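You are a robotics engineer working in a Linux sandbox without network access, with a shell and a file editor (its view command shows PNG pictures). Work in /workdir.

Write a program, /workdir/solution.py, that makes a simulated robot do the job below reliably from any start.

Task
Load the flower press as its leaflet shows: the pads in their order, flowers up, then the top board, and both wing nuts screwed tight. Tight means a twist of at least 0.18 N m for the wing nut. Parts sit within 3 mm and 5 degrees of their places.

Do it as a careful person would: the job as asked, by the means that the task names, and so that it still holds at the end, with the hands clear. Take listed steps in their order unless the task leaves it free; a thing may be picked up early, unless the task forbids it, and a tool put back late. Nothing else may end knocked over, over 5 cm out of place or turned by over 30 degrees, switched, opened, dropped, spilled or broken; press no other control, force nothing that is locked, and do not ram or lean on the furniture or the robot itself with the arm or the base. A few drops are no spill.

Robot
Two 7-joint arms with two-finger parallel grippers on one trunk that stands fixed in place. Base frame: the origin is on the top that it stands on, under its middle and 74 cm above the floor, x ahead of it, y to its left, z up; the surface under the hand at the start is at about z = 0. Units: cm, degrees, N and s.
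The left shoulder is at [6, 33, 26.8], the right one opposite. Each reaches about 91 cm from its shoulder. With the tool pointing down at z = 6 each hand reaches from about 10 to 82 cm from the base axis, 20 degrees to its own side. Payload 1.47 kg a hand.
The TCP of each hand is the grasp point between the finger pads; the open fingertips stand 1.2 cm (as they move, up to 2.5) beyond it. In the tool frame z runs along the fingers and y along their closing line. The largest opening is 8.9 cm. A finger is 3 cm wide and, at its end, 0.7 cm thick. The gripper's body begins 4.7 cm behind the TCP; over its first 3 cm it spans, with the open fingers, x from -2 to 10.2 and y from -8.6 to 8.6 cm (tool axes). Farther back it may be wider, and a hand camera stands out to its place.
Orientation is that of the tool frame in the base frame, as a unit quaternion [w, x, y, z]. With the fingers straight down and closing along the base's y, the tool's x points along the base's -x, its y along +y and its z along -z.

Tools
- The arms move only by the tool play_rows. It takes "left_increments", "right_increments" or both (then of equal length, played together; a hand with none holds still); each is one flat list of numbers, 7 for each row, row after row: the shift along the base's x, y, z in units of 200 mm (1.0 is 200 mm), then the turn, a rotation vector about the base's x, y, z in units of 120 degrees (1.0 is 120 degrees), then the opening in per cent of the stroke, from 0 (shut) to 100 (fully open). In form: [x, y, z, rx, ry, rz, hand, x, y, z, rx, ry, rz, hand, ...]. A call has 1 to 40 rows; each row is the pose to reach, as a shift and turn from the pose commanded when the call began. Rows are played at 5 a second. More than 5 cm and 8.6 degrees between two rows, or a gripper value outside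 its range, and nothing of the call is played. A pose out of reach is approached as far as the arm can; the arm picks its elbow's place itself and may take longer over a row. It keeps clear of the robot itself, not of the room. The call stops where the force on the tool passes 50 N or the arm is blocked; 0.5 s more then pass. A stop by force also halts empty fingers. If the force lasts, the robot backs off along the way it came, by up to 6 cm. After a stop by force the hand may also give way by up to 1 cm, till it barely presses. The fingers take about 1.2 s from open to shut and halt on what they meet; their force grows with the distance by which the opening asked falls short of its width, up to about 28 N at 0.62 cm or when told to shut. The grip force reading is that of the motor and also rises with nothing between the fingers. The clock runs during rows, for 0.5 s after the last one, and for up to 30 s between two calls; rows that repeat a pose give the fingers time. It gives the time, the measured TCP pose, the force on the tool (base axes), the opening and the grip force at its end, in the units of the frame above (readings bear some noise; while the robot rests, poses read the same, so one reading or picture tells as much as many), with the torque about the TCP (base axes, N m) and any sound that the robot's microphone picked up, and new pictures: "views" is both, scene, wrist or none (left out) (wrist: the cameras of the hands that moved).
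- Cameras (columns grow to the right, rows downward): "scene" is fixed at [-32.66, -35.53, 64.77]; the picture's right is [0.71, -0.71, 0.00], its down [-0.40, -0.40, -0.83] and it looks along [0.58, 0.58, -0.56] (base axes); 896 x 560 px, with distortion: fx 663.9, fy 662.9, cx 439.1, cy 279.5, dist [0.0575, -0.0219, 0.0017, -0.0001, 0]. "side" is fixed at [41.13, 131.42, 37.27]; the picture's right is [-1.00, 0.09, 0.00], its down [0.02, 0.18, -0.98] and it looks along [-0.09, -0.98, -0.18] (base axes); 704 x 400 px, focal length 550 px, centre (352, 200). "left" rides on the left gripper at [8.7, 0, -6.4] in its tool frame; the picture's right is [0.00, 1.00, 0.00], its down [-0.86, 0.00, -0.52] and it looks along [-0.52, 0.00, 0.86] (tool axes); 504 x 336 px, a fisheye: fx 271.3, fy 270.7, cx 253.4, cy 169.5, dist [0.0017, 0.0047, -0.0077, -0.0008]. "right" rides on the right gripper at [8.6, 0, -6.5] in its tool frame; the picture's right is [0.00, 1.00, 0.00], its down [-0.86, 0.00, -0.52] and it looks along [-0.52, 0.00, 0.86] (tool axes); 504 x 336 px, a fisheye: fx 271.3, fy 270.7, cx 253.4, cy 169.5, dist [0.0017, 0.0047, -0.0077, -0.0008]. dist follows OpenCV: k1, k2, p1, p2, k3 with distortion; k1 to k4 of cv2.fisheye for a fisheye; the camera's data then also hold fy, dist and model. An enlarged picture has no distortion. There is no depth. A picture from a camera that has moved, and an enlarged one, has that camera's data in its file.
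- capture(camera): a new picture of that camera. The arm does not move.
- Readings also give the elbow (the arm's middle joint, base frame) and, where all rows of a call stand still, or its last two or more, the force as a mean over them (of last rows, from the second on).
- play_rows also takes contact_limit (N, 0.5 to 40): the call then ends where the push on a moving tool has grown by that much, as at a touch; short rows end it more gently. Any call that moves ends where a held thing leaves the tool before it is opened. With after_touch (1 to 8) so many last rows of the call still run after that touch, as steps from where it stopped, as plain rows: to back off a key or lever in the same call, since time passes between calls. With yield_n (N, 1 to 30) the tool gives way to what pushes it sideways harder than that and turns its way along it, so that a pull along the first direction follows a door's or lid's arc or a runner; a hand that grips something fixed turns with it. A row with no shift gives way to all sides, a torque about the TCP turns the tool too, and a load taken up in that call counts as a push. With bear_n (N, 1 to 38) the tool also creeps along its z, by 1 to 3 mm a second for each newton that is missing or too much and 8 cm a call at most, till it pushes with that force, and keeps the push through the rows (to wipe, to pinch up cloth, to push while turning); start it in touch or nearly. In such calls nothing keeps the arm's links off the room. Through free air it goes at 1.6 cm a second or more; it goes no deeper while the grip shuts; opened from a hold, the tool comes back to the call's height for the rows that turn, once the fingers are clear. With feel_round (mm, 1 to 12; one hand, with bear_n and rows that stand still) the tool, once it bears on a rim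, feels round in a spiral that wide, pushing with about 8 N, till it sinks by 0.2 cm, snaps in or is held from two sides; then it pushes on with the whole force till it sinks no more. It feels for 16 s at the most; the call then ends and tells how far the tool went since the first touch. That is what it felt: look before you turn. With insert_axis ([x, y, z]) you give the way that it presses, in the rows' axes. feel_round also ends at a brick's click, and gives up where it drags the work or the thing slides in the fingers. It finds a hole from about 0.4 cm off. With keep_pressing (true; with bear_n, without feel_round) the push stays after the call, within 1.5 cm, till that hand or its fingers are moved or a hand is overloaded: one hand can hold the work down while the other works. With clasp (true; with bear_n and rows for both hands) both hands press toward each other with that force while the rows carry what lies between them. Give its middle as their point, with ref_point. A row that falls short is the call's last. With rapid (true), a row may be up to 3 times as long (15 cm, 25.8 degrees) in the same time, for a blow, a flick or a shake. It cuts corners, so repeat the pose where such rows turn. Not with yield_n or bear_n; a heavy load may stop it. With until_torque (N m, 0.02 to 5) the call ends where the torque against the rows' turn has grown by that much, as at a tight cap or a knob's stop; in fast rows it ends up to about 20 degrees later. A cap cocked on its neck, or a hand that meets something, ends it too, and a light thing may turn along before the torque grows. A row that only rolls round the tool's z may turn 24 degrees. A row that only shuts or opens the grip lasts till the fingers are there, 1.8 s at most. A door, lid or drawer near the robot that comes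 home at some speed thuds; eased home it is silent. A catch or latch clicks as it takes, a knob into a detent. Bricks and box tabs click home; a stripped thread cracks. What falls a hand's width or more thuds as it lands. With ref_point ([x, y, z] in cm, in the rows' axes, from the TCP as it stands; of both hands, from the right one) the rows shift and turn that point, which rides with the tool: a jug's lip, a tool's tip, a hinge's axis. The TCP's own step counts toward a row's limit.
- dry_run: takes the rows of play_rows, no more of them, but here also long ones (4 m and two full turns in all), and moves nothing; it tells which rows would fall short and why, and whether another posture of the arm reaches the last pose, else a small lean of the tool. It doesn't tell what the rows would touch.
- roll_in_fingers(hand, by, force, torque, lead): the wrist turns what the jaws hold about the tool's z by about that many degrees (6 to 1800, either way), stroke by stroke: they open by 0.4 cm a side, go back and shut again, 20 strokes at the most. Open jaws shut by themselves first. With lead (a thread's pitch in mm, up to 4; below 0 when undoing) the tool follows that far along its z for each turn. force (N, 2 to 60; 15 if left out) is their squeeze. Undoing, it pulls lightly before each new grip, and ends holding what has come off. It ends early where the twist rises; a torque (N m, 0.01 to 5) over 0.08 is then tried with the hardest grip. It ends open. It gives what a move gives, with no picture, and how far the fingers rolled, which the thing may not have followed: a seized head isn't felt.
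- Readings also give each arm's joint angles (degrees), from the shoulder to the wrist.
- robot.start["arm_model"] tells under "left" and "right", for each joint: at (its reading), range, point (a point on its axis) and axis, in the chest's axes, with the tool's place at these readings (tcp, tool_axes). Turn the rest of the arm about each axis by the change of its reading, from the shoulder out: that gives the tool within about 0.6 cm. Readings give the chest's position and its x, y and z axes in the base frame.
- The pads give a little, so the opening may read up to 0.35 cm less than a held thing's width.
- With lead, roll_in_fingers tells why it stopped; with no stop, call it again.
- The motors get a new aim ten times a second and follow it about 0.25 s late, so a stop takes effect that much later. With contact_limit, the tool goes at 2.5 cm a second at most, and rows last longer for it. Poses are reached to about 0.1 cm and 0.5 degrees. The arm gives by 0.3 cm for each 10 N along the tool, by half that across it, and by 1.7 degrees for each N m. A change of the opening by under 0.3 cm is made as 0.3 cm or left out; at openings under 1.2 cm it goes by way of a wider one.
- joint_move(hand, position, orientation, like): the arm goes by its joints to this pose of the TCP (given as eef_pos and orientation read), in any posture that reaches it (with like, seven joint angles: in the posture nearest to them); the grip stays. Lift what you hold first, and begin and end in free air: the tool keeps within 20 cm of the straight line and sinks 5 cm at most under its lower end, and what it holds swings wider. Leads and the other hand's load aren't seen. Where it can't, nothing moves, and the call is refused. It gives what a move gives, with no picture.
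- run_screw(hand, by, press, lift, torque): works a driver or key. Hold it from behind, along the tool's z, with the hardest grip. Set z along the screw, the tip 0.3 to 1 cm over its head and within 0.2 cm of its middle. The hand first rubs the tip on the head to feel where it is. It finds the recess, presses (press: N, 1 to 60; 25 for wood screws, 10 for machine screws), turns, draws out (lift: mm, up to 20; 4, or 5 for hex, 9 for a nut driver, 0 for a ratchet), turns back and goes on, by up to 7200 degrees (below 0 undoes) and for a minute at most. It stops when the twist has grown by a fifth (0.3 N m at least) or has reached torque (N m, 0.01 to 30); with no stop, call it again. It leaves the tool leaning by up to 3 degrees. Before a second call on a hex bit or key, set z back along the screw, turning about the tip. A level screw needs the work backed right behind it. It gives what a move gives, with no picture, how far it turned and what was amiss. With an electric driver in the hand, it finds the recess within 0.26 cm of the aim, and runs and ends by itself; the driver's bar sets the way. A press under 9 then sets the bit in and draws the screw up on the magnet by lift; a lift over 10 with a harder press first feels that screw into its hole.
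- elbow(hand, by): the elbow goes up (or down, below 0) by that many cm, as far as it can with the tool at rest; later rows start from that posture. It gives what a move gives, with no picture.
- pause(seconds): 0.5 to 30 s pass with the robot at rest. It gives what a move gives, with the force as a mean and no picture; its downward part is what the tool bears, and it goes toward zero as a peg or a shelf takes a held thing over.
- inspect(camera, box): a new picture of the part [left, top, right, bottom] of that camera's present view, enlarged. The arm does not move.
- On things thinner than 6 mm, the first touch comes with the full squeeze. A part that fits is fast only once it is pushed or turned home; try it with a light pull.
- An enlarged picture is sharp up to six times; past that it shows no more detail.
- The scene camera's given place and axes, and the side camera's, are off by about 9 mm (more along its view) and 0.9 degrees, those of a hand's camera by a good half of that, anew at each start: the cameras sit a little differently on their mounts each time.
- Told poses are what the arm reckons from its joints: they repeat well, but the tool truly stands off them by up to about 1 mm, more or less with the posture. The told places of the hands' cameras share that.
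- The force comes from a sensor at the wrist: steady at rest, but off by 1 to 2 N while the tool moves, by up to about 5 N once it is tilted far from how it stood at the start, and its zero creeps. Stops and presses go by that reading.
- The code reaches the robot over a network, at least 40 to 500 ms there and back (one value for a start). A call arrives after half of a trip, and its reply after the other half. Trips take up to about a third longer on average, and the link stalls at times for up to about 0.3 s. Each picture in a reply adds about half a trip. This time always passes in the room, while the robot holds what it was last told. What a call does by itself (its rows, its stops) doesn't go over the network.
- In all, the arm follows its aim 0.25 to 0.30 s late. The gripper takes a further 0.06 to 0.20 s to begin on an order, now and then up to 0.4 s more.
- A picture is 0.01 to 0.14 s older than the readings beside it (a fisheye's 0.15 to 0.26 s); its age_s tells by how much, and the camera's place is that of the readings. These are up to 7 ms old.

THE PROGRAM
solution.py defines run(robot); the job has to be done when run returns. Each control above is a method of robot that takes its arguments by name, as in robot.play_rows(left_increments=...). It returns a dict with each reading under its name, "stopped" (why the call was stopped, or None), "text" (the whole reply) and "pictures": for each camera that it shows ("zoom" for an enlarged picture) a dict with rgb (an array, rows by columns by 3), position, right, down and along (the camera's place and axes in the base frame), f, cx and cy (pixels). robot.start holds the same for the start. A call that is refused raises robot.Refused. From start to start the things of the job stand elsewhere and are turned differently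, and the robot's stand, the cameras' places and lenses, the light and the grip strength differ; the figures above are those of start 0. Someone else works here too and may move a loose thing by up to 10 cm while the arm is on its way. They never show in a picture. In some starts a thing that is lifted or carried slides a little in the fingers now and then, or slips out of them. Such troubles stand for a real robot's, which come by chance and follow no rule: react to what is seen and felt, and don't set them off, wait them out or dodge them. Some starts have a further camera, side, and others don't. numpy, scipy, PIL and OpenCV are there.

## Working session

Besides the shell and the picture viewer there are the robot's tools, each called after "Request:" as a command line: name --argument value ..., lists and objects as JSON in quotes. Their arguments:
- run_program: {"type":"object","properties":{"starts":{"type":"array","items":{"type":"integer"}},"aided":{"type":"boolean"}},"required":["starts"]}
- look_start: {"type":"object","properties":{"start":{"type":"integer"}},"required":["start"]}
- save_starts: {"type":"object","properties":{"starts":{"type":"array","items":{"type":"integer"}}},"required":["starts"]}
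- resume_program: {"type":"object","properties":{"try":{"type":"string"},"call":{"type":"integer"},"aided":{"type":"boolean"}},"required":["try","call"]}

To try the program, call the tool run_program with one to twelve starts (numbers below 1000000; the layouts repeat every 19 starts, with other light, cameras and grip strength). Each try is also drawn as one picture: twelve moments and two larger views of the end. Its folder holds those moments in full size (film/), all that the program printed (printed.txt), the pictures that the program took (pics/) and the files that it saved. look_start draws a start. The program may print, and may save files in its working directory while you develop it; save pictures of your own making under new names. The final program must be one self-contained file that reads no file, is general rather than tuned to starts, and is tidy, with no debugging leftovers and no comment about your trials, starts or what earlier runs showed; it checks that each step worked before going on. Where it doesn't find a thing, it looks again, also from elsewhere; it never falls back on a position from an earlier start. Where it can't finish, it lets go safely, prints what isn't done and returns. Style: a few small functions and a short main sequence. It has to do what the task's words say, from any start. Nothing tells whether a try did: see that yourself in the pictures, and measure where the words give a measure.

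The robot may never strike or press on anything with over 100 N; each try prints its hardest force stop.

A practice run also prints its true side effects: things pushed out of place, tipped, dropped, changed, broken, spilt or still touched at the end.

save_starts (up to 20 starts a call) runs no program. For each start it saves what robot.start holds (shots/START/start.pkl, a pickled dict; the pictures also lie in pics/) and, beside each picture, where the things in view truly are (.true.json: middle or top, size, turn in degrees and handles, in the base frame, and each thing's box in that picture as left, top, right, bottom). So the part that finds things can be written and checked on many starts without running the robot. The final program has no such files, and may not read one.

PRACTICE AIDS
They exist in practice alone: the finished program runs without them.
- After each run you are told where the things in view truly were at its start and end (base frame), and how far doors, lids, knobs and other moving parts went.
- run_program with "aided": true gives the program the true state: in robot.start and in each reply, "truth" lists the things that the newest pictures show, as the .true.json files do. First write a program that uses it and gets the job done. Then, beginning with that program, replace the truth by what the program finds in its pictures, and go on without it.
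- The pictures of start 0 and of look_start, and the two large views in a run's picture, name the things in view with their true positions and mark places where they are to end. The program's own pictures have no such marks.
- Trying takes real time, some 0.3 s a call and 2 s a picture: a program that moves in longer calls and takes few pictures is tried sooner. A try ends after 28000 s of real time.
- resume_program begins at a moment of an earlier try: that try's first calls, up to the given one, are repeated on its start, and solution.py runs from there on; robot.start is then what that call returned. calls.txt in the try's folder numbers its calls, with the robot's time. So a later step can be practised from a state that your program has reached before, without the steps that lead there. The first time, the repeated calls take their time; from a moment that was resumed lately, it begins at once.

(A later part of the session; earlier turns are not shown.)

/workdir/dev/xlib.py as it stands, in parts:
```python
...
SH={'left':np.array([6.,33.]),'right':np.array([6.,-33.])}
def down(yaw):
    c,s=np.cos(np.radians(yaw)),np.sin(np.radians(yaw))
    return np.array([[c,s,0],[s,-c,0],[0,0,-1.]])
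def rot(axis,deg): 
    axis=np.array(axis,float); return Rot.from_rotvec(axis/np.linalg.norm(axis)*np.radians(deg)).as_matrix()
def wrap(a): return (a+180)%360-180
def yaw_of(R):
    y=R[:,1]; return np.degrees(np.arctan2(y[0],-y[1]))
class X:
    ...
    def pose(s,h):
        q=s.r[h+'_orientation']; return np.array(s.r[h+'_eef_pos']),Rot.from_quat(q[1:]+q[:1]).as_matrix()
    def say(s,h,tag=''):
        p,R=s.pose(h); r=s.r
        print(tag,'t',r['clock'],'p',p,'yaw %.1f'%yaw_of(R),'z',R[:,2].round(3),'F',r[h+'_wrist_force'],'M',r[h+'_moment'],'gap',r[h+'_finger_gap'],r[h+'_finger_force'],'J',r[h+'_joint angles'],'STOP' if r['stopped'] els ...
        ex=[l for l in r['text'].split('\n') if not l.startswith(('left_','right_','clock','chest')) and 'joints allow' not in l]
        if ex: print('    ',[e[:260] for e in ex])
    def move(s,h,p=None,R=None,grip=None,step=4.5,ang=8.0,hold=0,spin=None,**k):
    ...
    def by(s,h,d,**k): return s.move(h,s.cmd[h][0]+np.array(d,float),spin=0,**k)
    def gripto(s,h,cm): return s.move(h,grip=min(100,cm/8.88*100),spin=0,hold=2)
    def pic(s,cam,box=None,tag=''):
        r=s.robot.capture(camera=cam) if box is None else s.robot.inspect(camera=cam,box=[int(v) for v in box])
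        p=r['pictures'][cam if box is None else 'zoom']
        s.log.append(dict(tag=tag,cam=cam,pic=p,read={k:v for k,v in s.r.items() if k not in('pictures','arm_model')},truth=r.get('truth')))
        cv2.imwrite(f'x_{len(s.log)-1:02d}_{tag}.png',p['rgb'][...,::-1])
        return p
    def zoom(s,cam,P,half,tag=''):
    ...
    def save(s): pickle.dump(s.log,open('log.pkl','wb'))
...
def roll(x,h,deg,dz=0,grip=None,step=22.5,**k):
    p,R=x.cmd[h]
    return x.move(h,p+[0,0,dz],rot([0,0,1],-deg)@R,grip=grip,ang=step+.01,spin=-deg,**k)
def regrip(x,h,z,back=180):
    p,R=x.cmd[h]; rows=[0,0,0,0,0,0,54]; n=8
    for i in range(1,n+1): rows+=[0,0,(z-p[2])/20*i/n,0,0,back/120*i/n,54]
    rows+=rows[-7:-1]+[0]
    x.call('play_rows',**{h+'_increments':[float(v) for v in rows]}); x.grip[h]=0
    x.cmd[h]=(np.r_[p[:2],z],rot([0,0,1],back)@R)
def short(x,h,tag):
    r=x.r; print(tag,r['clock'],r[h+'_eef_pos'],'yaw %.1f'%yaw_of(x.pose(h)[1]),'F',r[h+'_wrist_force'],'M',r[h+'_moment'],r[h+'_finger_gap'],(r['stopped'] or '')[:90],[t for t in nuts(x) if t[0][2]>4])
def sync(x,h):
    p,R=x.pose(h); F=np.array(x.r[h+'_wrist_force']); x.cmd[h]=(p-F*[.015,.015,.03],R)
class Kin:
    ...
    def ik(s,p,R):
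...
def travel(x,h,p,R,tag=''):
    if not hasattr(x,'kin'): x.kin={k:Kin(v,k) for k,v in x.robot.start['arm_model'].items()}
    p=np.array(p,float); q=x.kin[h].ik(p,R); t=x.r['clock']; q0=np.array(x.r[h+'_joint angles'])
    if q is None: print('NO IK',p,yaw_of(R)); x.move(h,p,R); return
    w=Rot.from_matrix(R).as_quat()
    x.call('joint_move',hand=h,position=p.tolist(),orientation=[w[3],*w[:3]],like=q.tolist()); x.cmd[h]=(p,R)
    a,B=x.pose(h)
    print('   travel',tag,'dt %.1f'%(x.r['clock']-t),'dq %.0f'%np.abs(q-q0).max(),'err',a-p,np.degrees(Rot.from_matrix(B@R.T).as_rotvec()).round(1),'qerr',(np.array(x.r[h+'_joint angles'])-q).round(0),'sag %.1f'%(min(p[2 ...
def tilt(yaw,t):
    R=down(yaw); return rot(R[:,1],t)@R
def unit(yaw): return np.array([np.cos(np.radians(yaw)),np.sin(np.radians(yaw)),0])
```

```bash
cd /workdir
cat > dev/e5.py <<'E'
L='left'
def tpose(x,t):
    c=np.array(t['centre']); u=unit(t['yaw']); R=np.array([u,np.cross([0,0,1],u),[0,0,1]]).T
    if t['tilt']:
        s=np.sign(u@(np.array(x.board)-c)); R=rot(R[:,1],-s*t['tilt'])@R
    return c,R
F=np.diag([1.,-1,-1])
def okay(x,h,p,R): return x.kin[h].ik(np.array(p),R) is not None
def seen(x,name):
    for t in x.r['truth']: x.known[t['name']]=t
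    return x.known[name]
def run(robot):
    x=X(robot); x.known={}; x.board=seen(x,'craft board')['centre']; x.nuts=[np.array(t['centre'][:2]+[t['yaw'],t['tilt'],t['centre'][2]]) for t in x.r['truth'] if t['name']=='wing nut']
    push=[0,15,30][int(robot.start['left_eef_pos'][0]*100)%3]; print('push',push)
    try:
        travel(x,'right',[30,-28,55],down(0))
        for p,yaw,t in [([33,38,24],90,0),([34,38,26],0,12),([38,12,22],0,-18),([30,-6,24],-20,10),([32,12,22],-90,18)]:
            travel(x,L,p,tilt(yaw,t)); x.pic(L,tag='L')
        b=seen(x,'press base'); c=np.array(b['centre']); u=unit(b['yaw'])
        if np.linalg.norm((c+u*7.5)[:2]-SH[L])<np.linalg.norm((c-u*7.5)[:2]-SH[L]): u=-u
        bolt=c+u*7.5+[0,0,3]; a=np.degrees(np.arctan2(u[1],u[0]))
        pts=[n[:2] for n in x.nuts]+[np.array(t['centre'][:2])+unit(t['yaw'])[:2]*k for n,t in x.known.items() if 'pad' in n or n=='top board' for k in(-5,0,5)]
        best=None
        for sx in range(22,36):
            for sy in range(-26,int(x.board[1]-22.5-5)):
                if min(np.hypot(max(0,abs(p[0]-sx)-9),max(0,abs(p[1]-sy)-3)) for p in pts)>7 and (best is None or np.hypot(sx-28,sy)<best[0]): best=(np.hypot(sx-28,sy),sx,sy)
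        spot=np.array([best[1],best[2],0.]) if best else np.array([28,-28,0.]); print('spot',spot)
        R=next(R for t in (0,-15,15,-28,28) for yaw in (a+90,a-90) for R in [tilt(yaw,t)] if okay(x,L,bolt,R) and okay(x,L,bolt-R[:,2]*7,R) and okay(x,L,bolt+[0,0,6],R))
        travel(x,L,[c[0]+12,c[1]-4,20],tilt(0,-10)); x.pic(L,tag='baselook')
        travel(x,L,bolt-R[:,2]*7,R); x.gripto(L,5); x.pic(L,tag='base')
        x.move(L,bolt,R,step=1,contact_limit=6); x.gripto(L,0); x.say(L,'grip'); x.by(L,[0,0,6]); print(seen(x,'press base'))
        turn=min((wrap(-a),wrap(180-a)),key=abs); T=rot([0,0,1],turn); g=spot+T@u*7.5+[0,0,bolt[2]+6]
        travel(x,L,g,T@R); print(seen(x,'press base')); x.pic(L,tag='basecarry')
        x.move(L,g-[0,0,8],T@R,step=.5,contact_limit=5); x.gripto(L,5); x.by(L,-(T@R)[:,2]*7); b=seen(x,'press base'); print(b)
        for k,name in enumerate(['buttercup pad','cornflower pad','dog rose pad','plain pad','top board']):
            c,R=tpose(x,seen(x,name)); th=1.2 if k==4 else .9; flip=0
            if not okay(x,L,c+[0,0,2],R@F): R=R@rot([0,0,1],180); flip=180
            g=c+R[:,2]*(2.34-th/2)
            travel(x,L,g+R[:,2]*9,R@F); x.gripto(L,7.3); x.pic(L,tag='pre%d'%k); c,R=tpose(x,seen(x,name)); R=R@rot([0,0,1],flip); g=c+R[:,2]*(2.34-th/2)
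            x.move(L,g+R[:,2]*3,R@F); x.move(L,g,R@F,step=.5,contact_limit=6); x.gripto(L,0); x.say(L,'grip'); x.by(L,[0,0,11])
            b=seen(x,'press base'); yaw=wrap(2*b['yaw'])/2+flip; c=np.array(b['centre'])
            R=down(wrap(2*b['yaw'])/2-90); travel(x,L,np.r_[c[:2],14.5]-R[:,0]*5,R); x.pic(L,tag='look%d'%k)
            b=seen(x,'press base'); yaw=wrap(2*b['yaw'])/2+flip; c=np.array(b['centre'])
            travel(x,L,np.r_[c[:2],13],down(yaw)); x.move(L,np.r_[c[:2],11],down(yaw)); x.pic(L,tag='over%d'%k)
            x.move(L,np.r_[c[:2],3.5+.9*k],down(yaw),step=.5,contact_limit=6); x.say(L,'put'); x.gripto(L,7); x.move(L,np.r_[c[:2],14],down(yaw)); x.pic(L,tag='placed%d'%k); print(seen(x,name))
        for k,n in enumerate(x.nuts):
            if n[3]: continue
            R=next((R for R in(down(n[2]),down(n[2]+180)) if okay(x,L,[n[0],n[1],3],R)),None)
            if R is None: continue
            g=np.array([n[0],n[1],n[4]-1.1+2.76])
            travel(x,L,g+[0,0,8],R); x.gripto(L,4); x.zoom(L,[n[0],n[1],n[4]],3.2,'nut')
            x.move(L,g+[0,0,2.5],R); x.move(L,g,R,step=.5,contact_limit=6); x.zoom(L,[n[0],n[1],n[4]],3.2,'nutat'); x.gripto(L,0); x.say(L,'nut'); x.by(L,[0,0,11])
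            b=seen(x,'press base'); c=np.array(b['centre'])+unit(b['yaw'])*7.5*(1-2*k); R=down(20)
            travel(x,L,np.r_[c[:2],14],R); x.move(L,np.r_[c[:2],12.2],R); x.pic(L,tag='nutover'); x.zoom(L,np.r_[c[:2],9],2.8,'nutover')
            x.move(L,np.r_[c[:2],9.7],R,step=.1,contact_limit=4); short(x,L,'touch')
            if x.pose(L)[0][2]>10.3:
                x.move(L,spin=0,hold=4,bear_n=6,feel_round=3); x.say(L,'feel'); short(x,L,'felt'); sync(x,L)
            roll(x,L,180,bear_n=4); short(x,L,'first'); z=x.pose(L)[0][2]; sync(x,L); x.cmd[L]=(x.cmd[L][0],down(200))
            if z>10.3: print('not on'); x.by(L,[0,0,5]); break
            for i in range(16):
                regrip(x,L,max(z,9.2)); r=roll(x,L,180,dz=-.0625,until_torque=.06); z-=.0625
                if r['stopped'] or i%4==0: short(x,L,'roll%d'%i)
                if r['stopped'] and z<9.4: break
                x.cmd[L]=(x.cmd[L][0],down(yaw_of(x.cmd[L][1])))
                if r['stopped']: roll(x,L,wrap(yaw_of(x.cmd[L][1])-200)%360)
            p=x.cmd[L][0]; wing=yaw_of(x.cmd[L][1])+8
            if wrap(wing-20)%360<330 and wrap(wing-20)%360>60:
                x.gripto(L,4.8); roll(x,L,-180); wing+=180
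            x.gripto(L,2.4); x.move(L,[p[0],p[1],10.3],down(wing),spin=8); x.gripto(L,1.05); short(x,L,'socket')
            x.move(L,[p[0],p[1],9.5],down(wing),step=.1,contact_limit=4,spin=0); short(x,L,'on boss'); x.zoom(L,np.r_[p[:2],7.5],2.8,'socket')
            if push: x.move(L,spin=0,hold=6,bear_n=push); short(x,L,'bear')
            for tq in (.08,.12,.16,.2,.25,.3,.4,.5):
                x.cmd[L]=x.pose(L)
                r=roll(x,L,60,step=2,until_torque=tq,**(dict(bear_n=push) if push else {})); short(x,L,'tq %.2f'%tq)
                if not r['stopped']: break
                x.cmd[L]=x.pose(L); roll(x,L,-6,step=3); short(x,L,'   back')
            x.cmd[L]=x.pose(L); roll(x,L,-6,step=3); x.by(L,[0,0,6]); x.gripto(L,8.8); x.pic(L,tag='done'); x.zoom(L,np.r_[p[:2],7.5],2.8,'done')
    finally: x.save()
E
cat dev/xlib.py dev/e5.py > solution.py; python3 -c "
import pickle
for s in range(19): print(s,[0,15,30][int(pickle.load(open(f'shots/{s}/start.pkl','rb'))['left_eef_pos'][0]*100)%3],end='; ')"
```

```text
0 0; 1 15; 2 15; 3 30; 4 30; 5 15; 6 30; 7 15; 8 30; 9 15; 10 15; 11 30; 12 30; 13 0; 14 0; 15 30; 16 30; 17 0; 18 15; 
```

```bash
cd /workdir && ls dev runs && cat dev/xlib.py
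```

```text
dev:
e1.py
e2.py
e3.py
e4.py
e5.py
m0.pkl
mont.py
t1.py
vis.py
xlib.py

runs:
002_start0
003_start0
004_start0
005_start0
006_start0
007_start11
007_start14
007_start15
007_start7
import numpy as np, pickle, time, cv2
from scipy.spatial.transform import Rotation as Rot
SH={'left':np.array([6.,33.]),'right':np.array([6.,-33.])}
def down(yaw):
    c,s=np.cos(np.radians(yaw)),np.sin(np.radians(yaw))
    return np.array([[c,s,0],[s,-c,0],[0,0,-1.]])
def rot(axis,deg): 
    axis=np.array(axis,float); return Rot.from_rotvec(axis/np.linalg.norm(axis)*np.radians(deg)).as_matrix()
def wrap(a): return (a+180)%360-180
def yaw_of(R):
    y=R[:,1]; return np.degrees(np.arctan2(y[0],-y[1]))
class X:
    def __init__(s,robot):
        s.robot=robot; s.r=dict(robot.start); s.grip={h:min(100,s.r[h+'_finger_gap']/8.88*100) if s.r[h+'_finger_force']<5 else 0 for h in SH}; s.log=[]; s.cmd={h:s.pose(h) for h in SH}; np.set_printoptions(precision=3,suppress=True)
    def call(s,name,**k):
        r=getattr(s.robot,name)(**k); s.r.update({a:b for a,b in r.items()}); return r
    def pose(s,h):
        q=s.r[h+'_orientation']; return np.array(s.r[h+'_eef_pos']),Rot.from_quat(q[1:]+q[:1]).as_matrix()
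    def say(s,h,tag=''):
        p,R=s.pose(h); r=s.r
        print(tag,'t',r['clock'],'p',p,'yaw %.1f'%yaw_of(R),'z',R[:,2].round(3),'F',r[h+'_wrist_force'],'M',r[h+'_moment'],'gap',r[h+'_finger_gap'],r[h+'_finger_force'],'J',r[h+'_joint angles'],'STOP' if r['stopped'] else '')
        ex=[l for l in r['text'].split('\n') if not l.startswith(('left_','right_','clock','chest')) and 'joints allow' not in l]
        if ex: print('    ',[e[:260] for e in ex])
    def move(s,h,p=None,R=None,grip=None,step=4.5,ang=8.0,hold=0,spin=None,**k):
        p0,R0=s.cmd[h]
        p=p0 if p is None else np.array(p,float); R=R0 if R is None else R
        if grip is not None: s.grip[h]=grip
        dy=wrap(yaw_of(R)-yaw_of(R0))
        az=lambda q:np.degrees(np.arctan2(*(q[:2]-SH[h])[::-1]))
        rel=s.r[h+'_joint angles'][6]*(1 if h=='left' else -1)-wrap(az(p)-az(p0))
        dy=min((dy-360,dy,dy+360),key=lambda d:abs(rel+d)+.05*abs(d)) if spin is None else spin
        rest=Rot.from_matrix(rot([0,0,1],-dy)@R@R0.T).as_rotvec()
        n=int(max(1,np.ceil(np.linalg.norm(p-p0)/step),np.ceil((abs(dy)+np.degrees(np.linalg.norm(rest)))/ang)))
        poses=[(p0+(p-p0)*i/n,rot([0,0,1],dy*i/n)@Rot.from_rotvec(rest*i/n).as_matrix()@R0) for i in range(1,n+1)]
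        poses+=[poses[-1]]*hold
        pb,Rb=p0,R0
        ch=20 if abs(dy)>170 else 40
        for i in range(0,len(poses),ch):
            rows=[]
            for q,Q in poses[i:i+ch]:
                rows+=[*((q-pb)/20),*(np.degrees(Rot.from_matrix(Q@Rb.T).as_rotvec())/120),s.grip[h]]
            r=s.call('play_rows',**{h+'_increments':[float(v) for v in rows]},**k)
            pb,Rb=q,Q
            s.cmd[h]=(q,Q)
            if r['stopped']:
                s.cmd[h]=s.pose(h); break
        return r
    def by(s,h,d,**k): return s.move(h,s.cmd[h][0]+np.array(d,float),spin=0,**k)
    def gripto(s,h,cm): return s.move(h,grip=min(100,cm/8.88*100),spin=0,hold=2)
    def pic(s,cam,box=None,tag=''):
        r=s.robot.capture(camera=cam) if box is None else s.robot.inspect(camera=cam,box=[int(v) for v in box])
        p=r['pictures'][cam if box is None else 'zoom']
        s.log.append(dict(tag=tag,cam=cam,pic=p,read={k:v for k,v in s.r.items() if k not in('pictures','arm_model')},truth=r.get('truth')))
        cv2.imwrite(f'x_{len(s.log)-1:02d}_{tag}.png',p['rgb'][...,::-1])
        return p
    def zoom(s,cam,P,half,tag=''):
        c=None
        if cam in('scene','side'):
            if not hasattr(s,cam): setattr(s,cam,s.robot.start['pictures'].get(cam) or s.pic(cam))
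            c=getattr(s,cam)
        if c is None:
            p,R=s.pose(cam); a=np.radians(31.17)
            c=dict(position=p+R@[8.6,0,-6.5],right=R[:,1],down=R@[-np.cos(a),0,-np.sin(a)],along=R@[-np.sin(a),0,np.cos(a)],f=271.3,cx=253.4,cy=169.5,model='fisheye')
        d=np.array(P)-c['position']; x,y,z=d@c['right'],d@c['down'],d@c['along']
        r=np.hypot(x,y)+1e-9; k=(np.arctan2(r,z)/r if c.get('model')=='fisheye' else 1/z)*c['f']
        u,v=c['cx']+x*k,c['cy']+y*k; w=half/np.linalg.norm(d)*c['f']
        return s.pic(cam,[u-w,v-w,u+w,v+w],tag)
    def save(s): pickle.dump(s.log,open('log.pkl','wb'))
    def thing(s,name,i=0): return [t for t in s.r['truth'] if t['name']==name][i]
    def fine(s,h,p,R,n=3):
        for i in range(n):
            q,Q=s.pose(h); e=np.array(p)-q; E=R@Q.T; a=np.degrees(Rot.from_matrix(E).as_rotvec())
            print('   fine',e,a)
            if np.abs(e).max()<.03 and np.abs(a).max()<.15: break
            s.move(h,s.cmd[h][0]+e,E@s.cmd[h][1],spin=wrap(yaw_of(E@s.cmd[h][1])-yaw_of(s.cmd[h][1])))
def tip(gap): return 1.2+np.sqrt(30.25-(gap/2-.87)**2)-4.19

def nuts(x): return [(t['centre'],t['yaw'],t['tilt']) for t in x.r['truth'] if t['name'] in('wing nut','press base')]
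def roll(x,h,deg,dz=0,grip=None,step=22.5,**k):
    p,R=x.cmd[h]
    return x.move(h,p+[0,0,dz],rot([0,0,1],-deg)@R,grip=grip,ang=step+.01,spin=-deg,**k)
def regrip(x,h,z,back=180):
    p,R=x.cmd[h]; rows=[0,0,0,0,0,0,54]; n=8
    for i in range(1,n+1): rows+=[0,0,(z-p[2])/20*i/n,0,0,back/120*i/n,54]
    rows+=rows[-7:-1]+[0]
    x.call('play_rows',**{h+'_increments':[float(v) for v in rows]}); x.grip[h]=0
    x.cmd[h]=(np.r_[p[:2],z],rot([0,0,1],back)@R)
def short(x,h,tag):
    r=x.r; print(tag,r['clock'],r[h+'_eef_pos'],'yaw %.1f'%yaw_of(x.pose(h)[1]),'F',r[h+'_wrist_force'],'M',r[h+'_moment'],r[h+'_finger_gap'],(r['stopped'] or '')[:90],[t for t in nuts(x) if t[0][2]>4])
def sync(x,h):
    p,R=x.pose(h); F=np.array(x.r[h+'_wrist_force']); x.cmd[h]=(p-F*[.015,.015,.03],R)
class Kin:
    def __init__(s,m,side):
        s.m={k:np.array(v) for k,v in m.items()}; s.sg=np.sign(s.m['axis'][0][2]); s.base=s.m['point'][0][:2]
        s.ax=s.m['axis']/np.linalg.norm(s.m['axis'],axis=1)[:,None]
    def fk(s,q):
        R=np.eye(3); t=np.array([0,0,26.8]); A=[];P=[]
        for E,a,p in zip(Rot.from_rotvec(s.ax*np.radians(q-s.m['at'])[:,None]).as_matrix(),s.ax,s.m['point']):
            A.append(R@a); P.append(R@p+t); t=t+R@(p-E@p); R=R@E
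        p=R@s.m['tcp']+t; A=np.array(A)
        return p,R@s.m['tool_axes'].T,np.vstack([np.cross(A,p-np.array(P)).T,A.T*10])
    def ik(s,p,R):
        d=np.array(p)[:2]-s.base; az=np.degrees(np.arctan2(d[1],d[0]))
        q=np.array([s.sg*az,0,0,125,0,55,-s.sg*wrap(yaw_of(R)-az)]); free=[0,1,3,4,5,6]
        for _ in range(30):
            a,B,J=s.fk(q); e=np.r_[p-a,10*Rot.from_matrix(R@B.T).as_rotvec()]
            if np.linalg.norm(e)<.02: break
            J=J[:,free]; dq=np.degrees(np.linalg.solve(J.T@J+.5*np.eye(6),J.T@e)); q[free]+=dq*min(1,25/np.abs(dq).max())
        else: return None
        q[6]=wrap(q[6])
        return q if (q>s.m['range'][:,0]+5).all() and (q<s.m['range'][:,1]-5).all() else None
def travel(x,h,p,R,tag=''):
    if not hasattr(x,'kin'): x.kin={k:Kin(v,k) for k,v in x.robot.start['arm_model'].items()}
    p=np.array(p,float); q=x.kin[h].ik(p,R); t=x.r['clock']; q0=np.array(x.r[h+'_joint angles'])
    if q is None: print('NO IK',p,yaw_of(R)); x.move(h,p,R); return
    w=Rot.from_matrix(R).as_quat()
    x.call('joint_move',hand=h,position=p.tolist(),orientation=[w[3],*w[:3]],like=q.tolist()); x.cmd[h]=(p,R)
    a,B=x.pose(h)
    print('   travel',tag,'dt %.1f'%(x.r['clock']-t),'dq %.0f'%np.abs(q-q0).max(),'err',a-p,np.degrees(Rot.from_matrix(B@R.T).as_rotvec()).round(1),'qerr',(np.array(x.r[h+'_joint angles'])-q).round(0),'sag %.1f'%(min(p[2],x.kin[h].fk(q0)[0][2])-min(x.kin[h].fk(q0+(q-q0)*k/8)[0][2] for k in range(9))),x.r['stopped'] or '')
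def tilt(yaw,t):
    R=down(yaw); return rot(R[:,1],t)@R
def unit(yaw): return np.array([np.cos(np.radians(yaw)),np.sin(np.radians(yaw)),0])
```

```bash
cd /workdir && cat dev/e5.py && cat dev/vis.py
```

```text
L='left'
def tpose(x,t):
    c=np.array(t['centre']); u=unit(t['yaw']); R=np.array([u,np.cross([0,0,1],u),[0,0,1]]).T
    if t['tilt']:
        s=np.sign(u@(np.array(x.board)-c)); R=rot(R[:,1],-s*t['tilt'])@R
    return c,R
F=np.diag([1.,-1,-1])
def okay(x,h,p,R): return x.kin[h].ik(np.array(p),R) is not None
def seen(x,name):
    for t in x.r['truth']: x.known[t['name']]=t
    return x.known[name]
def run(robot):
    x=X(robot); x.known={}; x.board=seen(x,'craft board')['centre']; x.nuts=[np.array(t['centre'][:2]+[t['yaw'],t['tilt'],t['centre'][2]]) for t in x.r['truth'] if t['name']=='wing nut']
    push=[0,15,30][int(robot.start['left_eef_pos'][0]*100)%3]; print('push',push)
    try:
        travel(x,'right',[30,-28,55],down(0))
        for p,yaw,t in [([33,38,24],90,0),([34,38,26],0,12),([38,12,22],0,-18),([30,-6,24],-20,10),([32,12,22],-90,18)]:
            travel(x,L,p,tilt(yaw,t)); x.pic(L,tag='L')
        b=seen(x,'press base'); c=np.array(b['centre']); u=unit(b['yaw'])
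        if np.linalg.norm((c+u*7.5)[:2]-SH[L])<np.linalg.norm((c-u*7.5)[:2]-SH[L]): u=-u
        bolt=c+u*7.5+[0,0,3]; a=np.degrees(np.arctan2(u[1],u[0]))
        pts=[n[:2] for n in x.nuts]+[np.array(t['centre'][:2])+unit(t['yaw'])[:2]*k for n,t in x.known.items() if 'pad' in n or n=='top board' for k in(-5,0,5)]
        best=None
        for sx in range(22,36):
            for sy in range(-26,int(x.board[1]-22.5-5)):
                if min(np.hypot(max(0,abs(p[0]-sx)-9),max(0,abs(p[1]-sy)-3)) for p in pts)>7 and (best is None or np.hypot(sx-28,sy)<best[0]): best=(np.hypot(sx-28,sy),sx,sy)
        spot=np.array([best[1],best[2],0.]) if best else np.array([28,-28,0.]); print('spot',spot)
        R=next(R for t in (0,-15,15,-28,28) for yaw in (a+90,a-90) for R in [tilt(yaw,t)] if okay(x,L,bolt,R) and okay(x,L,bolt-R[:,2]*7,R) and okay(x,L,bolt+[0,0,6],R))
        travel(x,L,[c[0]+12,c[1]-4,20],tilt(0,-10)); x.pic(L,tag='baselook')
        travel(x,L,bolt-R[:,2]*7,R); x.gripto(L,5); x.pic(L,tag='base')
        x.move(L,bolt,R,step=1,contact_limit=6); x.gripto(L,0); x.say(L,'grip'); x.by(L,[0,0,6]); print(seen(x,'press base'))
        turn=min((wrap(-a),wrap(180-a)),key=abs); T=rot([0,0,1],turn); g=spot+T@u*7.5+[0,0,bolt[2]+6]
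        travel(x,L,g,T@R); print(seen(x,'press base')); x.pic(L,tag='basecarry')
        x.move(L,g-[0,0,8],T@R,step=.5,contact_limit=5); x.gripto(L,5); x.by(L,-(T@R)[:,2]*7); b=seen(x,'press base'); print(b)
        for k,name in enumerate(['buttercup pad','cornflower pad','dog rose pad','plain pad','top board']):
            c,R=tpose(x,seen(x,name)); th=1.2 if k==4 else .9; flip=0
            if not okay(x,L,c+[0,0,2],R@F): R=R@rot([0,0,1],180); flip=180
            g=c+R[:,2]*(2.34-th/2)
            travel(x,L,g+R[:,2]*9,R@F); x.gripto(L,7.3); x.pic(L,tag='pre%d'%k); c,R=tpose(x,seen(x,name)); R=R@rot([0,0,1],flip); g=c+R[:,2]*(2.34-th/2)
            x.move(L,g+R[:,2]*3,R@F); x.move(L,g,R@F,step=.5,contact_limit=6); x.gripto(L,0); x.say(L,'grip'); x.by(L,[0,0,11])
            b=seen(x,'press base'); yaw=wrap(2*b['yaw'])/2+flip; c=np.array(b['centre'])
            R=down(wrap(2*b['yaw'])/2-90); travel(x,L,np.r_[c[:2],14.5]-R[:,0]*5,R); x.pic(L,tag='look%d'%k)
            b=seen(x,'press base'); yaw=wrap(2*b['yaw'])/2+flip; c=np.array(b['centre'])
            travel(x,L,np.r_[c[:2],13],down(yaw)); x.move(L,np.r_[c[:2],11],down(yaw)); x.pic(L,tag='over%d'%k)
            x.move(L,np.r_[c[:2],3.5+.9*k],down(yaw),step=.5,contact_limit=6); x.say(L,'put'); x.gripto(L,7); x.move(L,np.r_[c[:2],14],down(yaw)); x.pic(L,tag='placed%d'%k); print(seen(x,name))
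        for k,n in enumerate(x.nuts):
            if n[3]: continue
            R=next((R for R in(down(n[2]),down(n[2]+180)) if okay(x,L,[n[0],n[1],3],R)),None)
            if R is None: continue
            g=np.array([n[0],n[1],n[4]-1.1+2.76])
            travel(x,L,g+[0,0,8],R); x.gripto(L,4); x.zoom(L,[n[0],n[1],n[4]],3.2,'nut')
            x.move(L,g+[0,0,2.5],R); x.move(L,g,R,step=.5,contact_limit=6); x.zoom(L,[n[0],n[1],n[4]],3.2,'nutat'); x.gripto(L,0); x.say(L,'nut'); x.by(L,[0,0,11])
            b=seen(x,'press base'); c=np.array(b['centre'])+unit(b['yaw'])*7.5*(1-2*k); R=down(20)
            travel(x,L,np.r_[c[:2],14],R); x.move(L,np.r_[c[:2],12.2],R); x.pic(L,tag='nutover'); x.zoom(L,np.r_[c[:2],9],2.8,'nutover')
            x.move(L,np.r_[c[:2],9.7],R,step=.1,contact_limit=4); short(x,L,'touch')
            if x.pose(L)[0][2]>10.3:
                x.move(L,spin=0,hold=4,bear_n=6,feel_round=3); x.say(L,'feel'); short(x,L,'felt'); sync(x,L)
            roll(x,L,180,bear_n=4); short(x,L,'first'); z=x.pose(L)[0][2]; sync(x,L); x.cmd[L]=(x.cmd[L][0],down(200))
            if z>10.3: print('not on'); x.by(L,[0,0,5]); break
            for i in range(16):
                regrip(x,L,max(z,9.2)); r=roll(x,L,180,dz=-.0625,until_torque=.06); z-=.0625
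                if r['stopped'] or i%4==0: short(x,L,'roll%d'%i)
                if r['stopped'] and z<9.4: break
                x.cmd[L]=(x.cmd[L][0],down(yaw_of(x.cmd[L][1])))
                if r['stopped']: roll(x,L,wrap(yaw_of(x.cmd[L][1])-200)%360)
            p=x.cmd[L][0]; wing=yaw_of(x.cmd[L][1])+8
            if wrap(wing-20)%360<330 and wrap(wing-20)%360>60:
                x.gripto(L,4.8); roll(x,L,-180); wing+=180
            x.gripto(L,2.4); x.move(L,[p[0],p[1],10.3],down(wing),spin=8); x.gripto(L,1.05); short(x,L,'socket')
            x.move(L,[p[0],p[1],9.5],down(wing),step=.1,contact_limit=4,spin=0); short(x,L,'on boss'); x.zoom(L,np.r_[p[:2],7.5],2.8,'socket')
            if push: x.move(L,spin=0,hold=6,bear_n=push); short(x,L,'bear')
            for tq in (.08,.12,.16,.2,.25,.3,.4,.5):
                x.cmd[L]=x.pose(L)
                r=roll(x,L,60,step=2,until_torque=tq,**(dict(bear_n=push) if push else {})); short(x,L,'tq %.2f'%tq)
                if not r['stopped']: break
                x.cmd[L]=x.pose(L); roll(x,L,-6,step=3); short(x,L,'   back')
            x.cmd[L]=x.pose(L); roll(x,L,-6,step=3); x.by(L,[0,0,6]); x.gripto(L,8.8); x.pic(L,tag='done'); x.zoom(L,np.r_[p[:2],7.5],2.8,'done')
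    finally: x.save()
import numpy as np, cv2, pickle
from scipy.spatial.transform import Rotation as Rot
from scipy.optimize import least_squares
class View:
    def __init__(s,pic,mount=None):
        s.pic=pic; s.rgb=np.asarray(pic['rgb']).astype(np.float32)
        s.R0=Rot.from_matrix(np.array([pic['right'],pic['down'],pic['along']]).T).as_matrix(); s.p0=np.array(pic['position'],float)
        s.mount(np.zeros(6) if mount is None else mount)
    def mount(s,m):
        s.p=s.p0+s.R0@m[:3]; s.R=s.R0@Rot.from_rotvec(np.radians(m[3:])).as_matrix(); return s
    def project(s,P):
        c=(np.asarray(P,float)-s.p)@s.R; pic=s.pic
        r=np.hypot(c[...,0],c[...,1])+1e-12
        if pic.get('model')=='fisheye':
            t=np.arctan2(r,c[...,2]); k=t*np.polyval([*pic['dist'][::-1],1],np.minimum(t,1.2)**2)/r
        else: k=1/np.maximum(c[...,2],1e-3)
        return c[...,:2]*k[...,None]*[pic['f'],pic.get('fy',pic['f'])]+[pic['cx'],pic['cy']]
    def ray(s,uv):
        pic=s.pic; q=(np.asarray(uv,float)-[pic['cx'],pic['cy']])/[pic['f'],pic.get('fy',pic['f'])]
        if pic.get('model')=='fisheye':
            r=np.linalg.norm(q,axis=-1,keepdims=True)+1e-12; t=r
            for _ in range(5): t=r/np.polyval([*pic['dist'][::-1],1],t*t)
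            d=np.concatenate([q/r*np.sin(t),np.cos(t)],-1)
        else:
            d=np.concatenate([q,np.ones(q.shape[:-1]+(1,))],-1); d/=np.linalg.norm(d,axis=-1,keepdims=True)
        return d@s.R.T
    def at(s,uv,z):
        d=s.ray(uv); return s.p+d*((z-s.p[2])/d[...,2:])
    def sample(s,uv,img=None):
        uv=np.asarray(uv,np.float32)
        return cv2.remap(s.rgb if img is None else img,uv[...,0],uv[...,1],cv2.INTER_LINEAR)
def grid(x0,x1,y0,y1,z,res):
    X,Y=np.meshgrid(np.arange(x0,x1,res),np.arange(y0,y1,res),indexing='ij'); return np.dstack([X,Y,np.full(X.shape,z)])
def tracks(views,G):
    orth=[];ok=[]
    for v in views:
        uv=v.project(G); o=v.sample(uv); orth.append(cv2.cvtColor(o,cv2.COLOR_RGB2GRAY))
        ok.append(cv2.erode(((uv[...,0]>3)&(uv[...,0]<500)&(uv[...,1]>3)&(uv[...,1]<np.where((abs(uv[...,0]-253)<70),290,195))).astype(np.uint8),np.ones((21,21))))
    res=G[1,0,0]-G[0,0,0]; out=[]
    for c in cv2.goodFeaturesToTrack(orth[0],150,.03,8,mask=ok[0],blockSize=5)[:,0].astype(int):
        u,w=c; h,m=9,24
        if min(u,w)<m or u>=G.shape[1]-m or w>=G.shape[0]-m: continue
        t={0:views[0].project(G[w,u])}
        for k in range(1,len(views)):
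            if not ok[k][w,u]: continue
            s=cv2.matchTemplate(orth[k][w-m:w+m+1,u-m:u+m+1],orth[0][w-h:w+h+1,u-h:u+h+1],cv2.TM_CCOEFF_NORMED)
            i,j=np.unravel_index(s.argmax(),s.shape)
            if s[i,j]<.85 or min(i,j)==0 or max(i,j)==len(s)-1: continue
            g=np.array([s[i+1,j]-s[i-1,j],s[i,j+1]-s[i,j-1]])/2
            xy=(s[i+1,j+1]+s[i-1,j-1]-s[i+1,j-1]-s[i-1,j+1])/4
            H=np.array([[s[i+1,j]+s[i-1,j]-2*s[i,j],xy],[xy,s[i,j+1]+s[i,j-1]-2*s[i,j]]])
            if np.linalg.eigvalsh(H).max()>-.01: continue
            d=np.array([i,j])-(m-h)-np.linalg.solve(H,g)
            t[k]=views[k].project(G[w,u]+[*(d*res),0])
        if len(t)>=3: out.append(t)
    return out,orth
def calib(views,T,prior=np.array([.3,.3,.3,.5,.5,.5]),m0=np.zeros(6)):
    UV=np.zeros((len(views),len(T),2)); W=np.zeros((len(views),len(T)))
    for i,t in enumerate(T):
        for k,uv in t.items(): UV[k,i]=uv; W[k,i]=1
    def resid(m,W,full=False):
        D=np.array([v.mount(m).ray(uv) for v,uv in zip(views,UV)]); C=np.array([v.p for v in views])
        A=(np.eye(3)-D[...,None]*D[...,None,:])*W[...,None,None]
        P=np.linalg.solve(A.sum(0)+1e-9*np.eye(3),np.einsum('knij,kj->ni',A,C)[...,None])[...,0]
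        e=np.array([v.project(P) for v in views])-UV
        return (e,P) if full else np.r_[(e*np.sqrt(W)[...,None]).ravel()/3,m/prior]
    m=m0; w=W.copy()
    for s in (4,2,1,.7,.5,.5):
        m=least_squares(resid,m,args=(w,)).x
        e,P=resid(m,w,True); w=W/(1+(e**2).sum(-1)/s**2)**2
    return m,P,e,W,w
```

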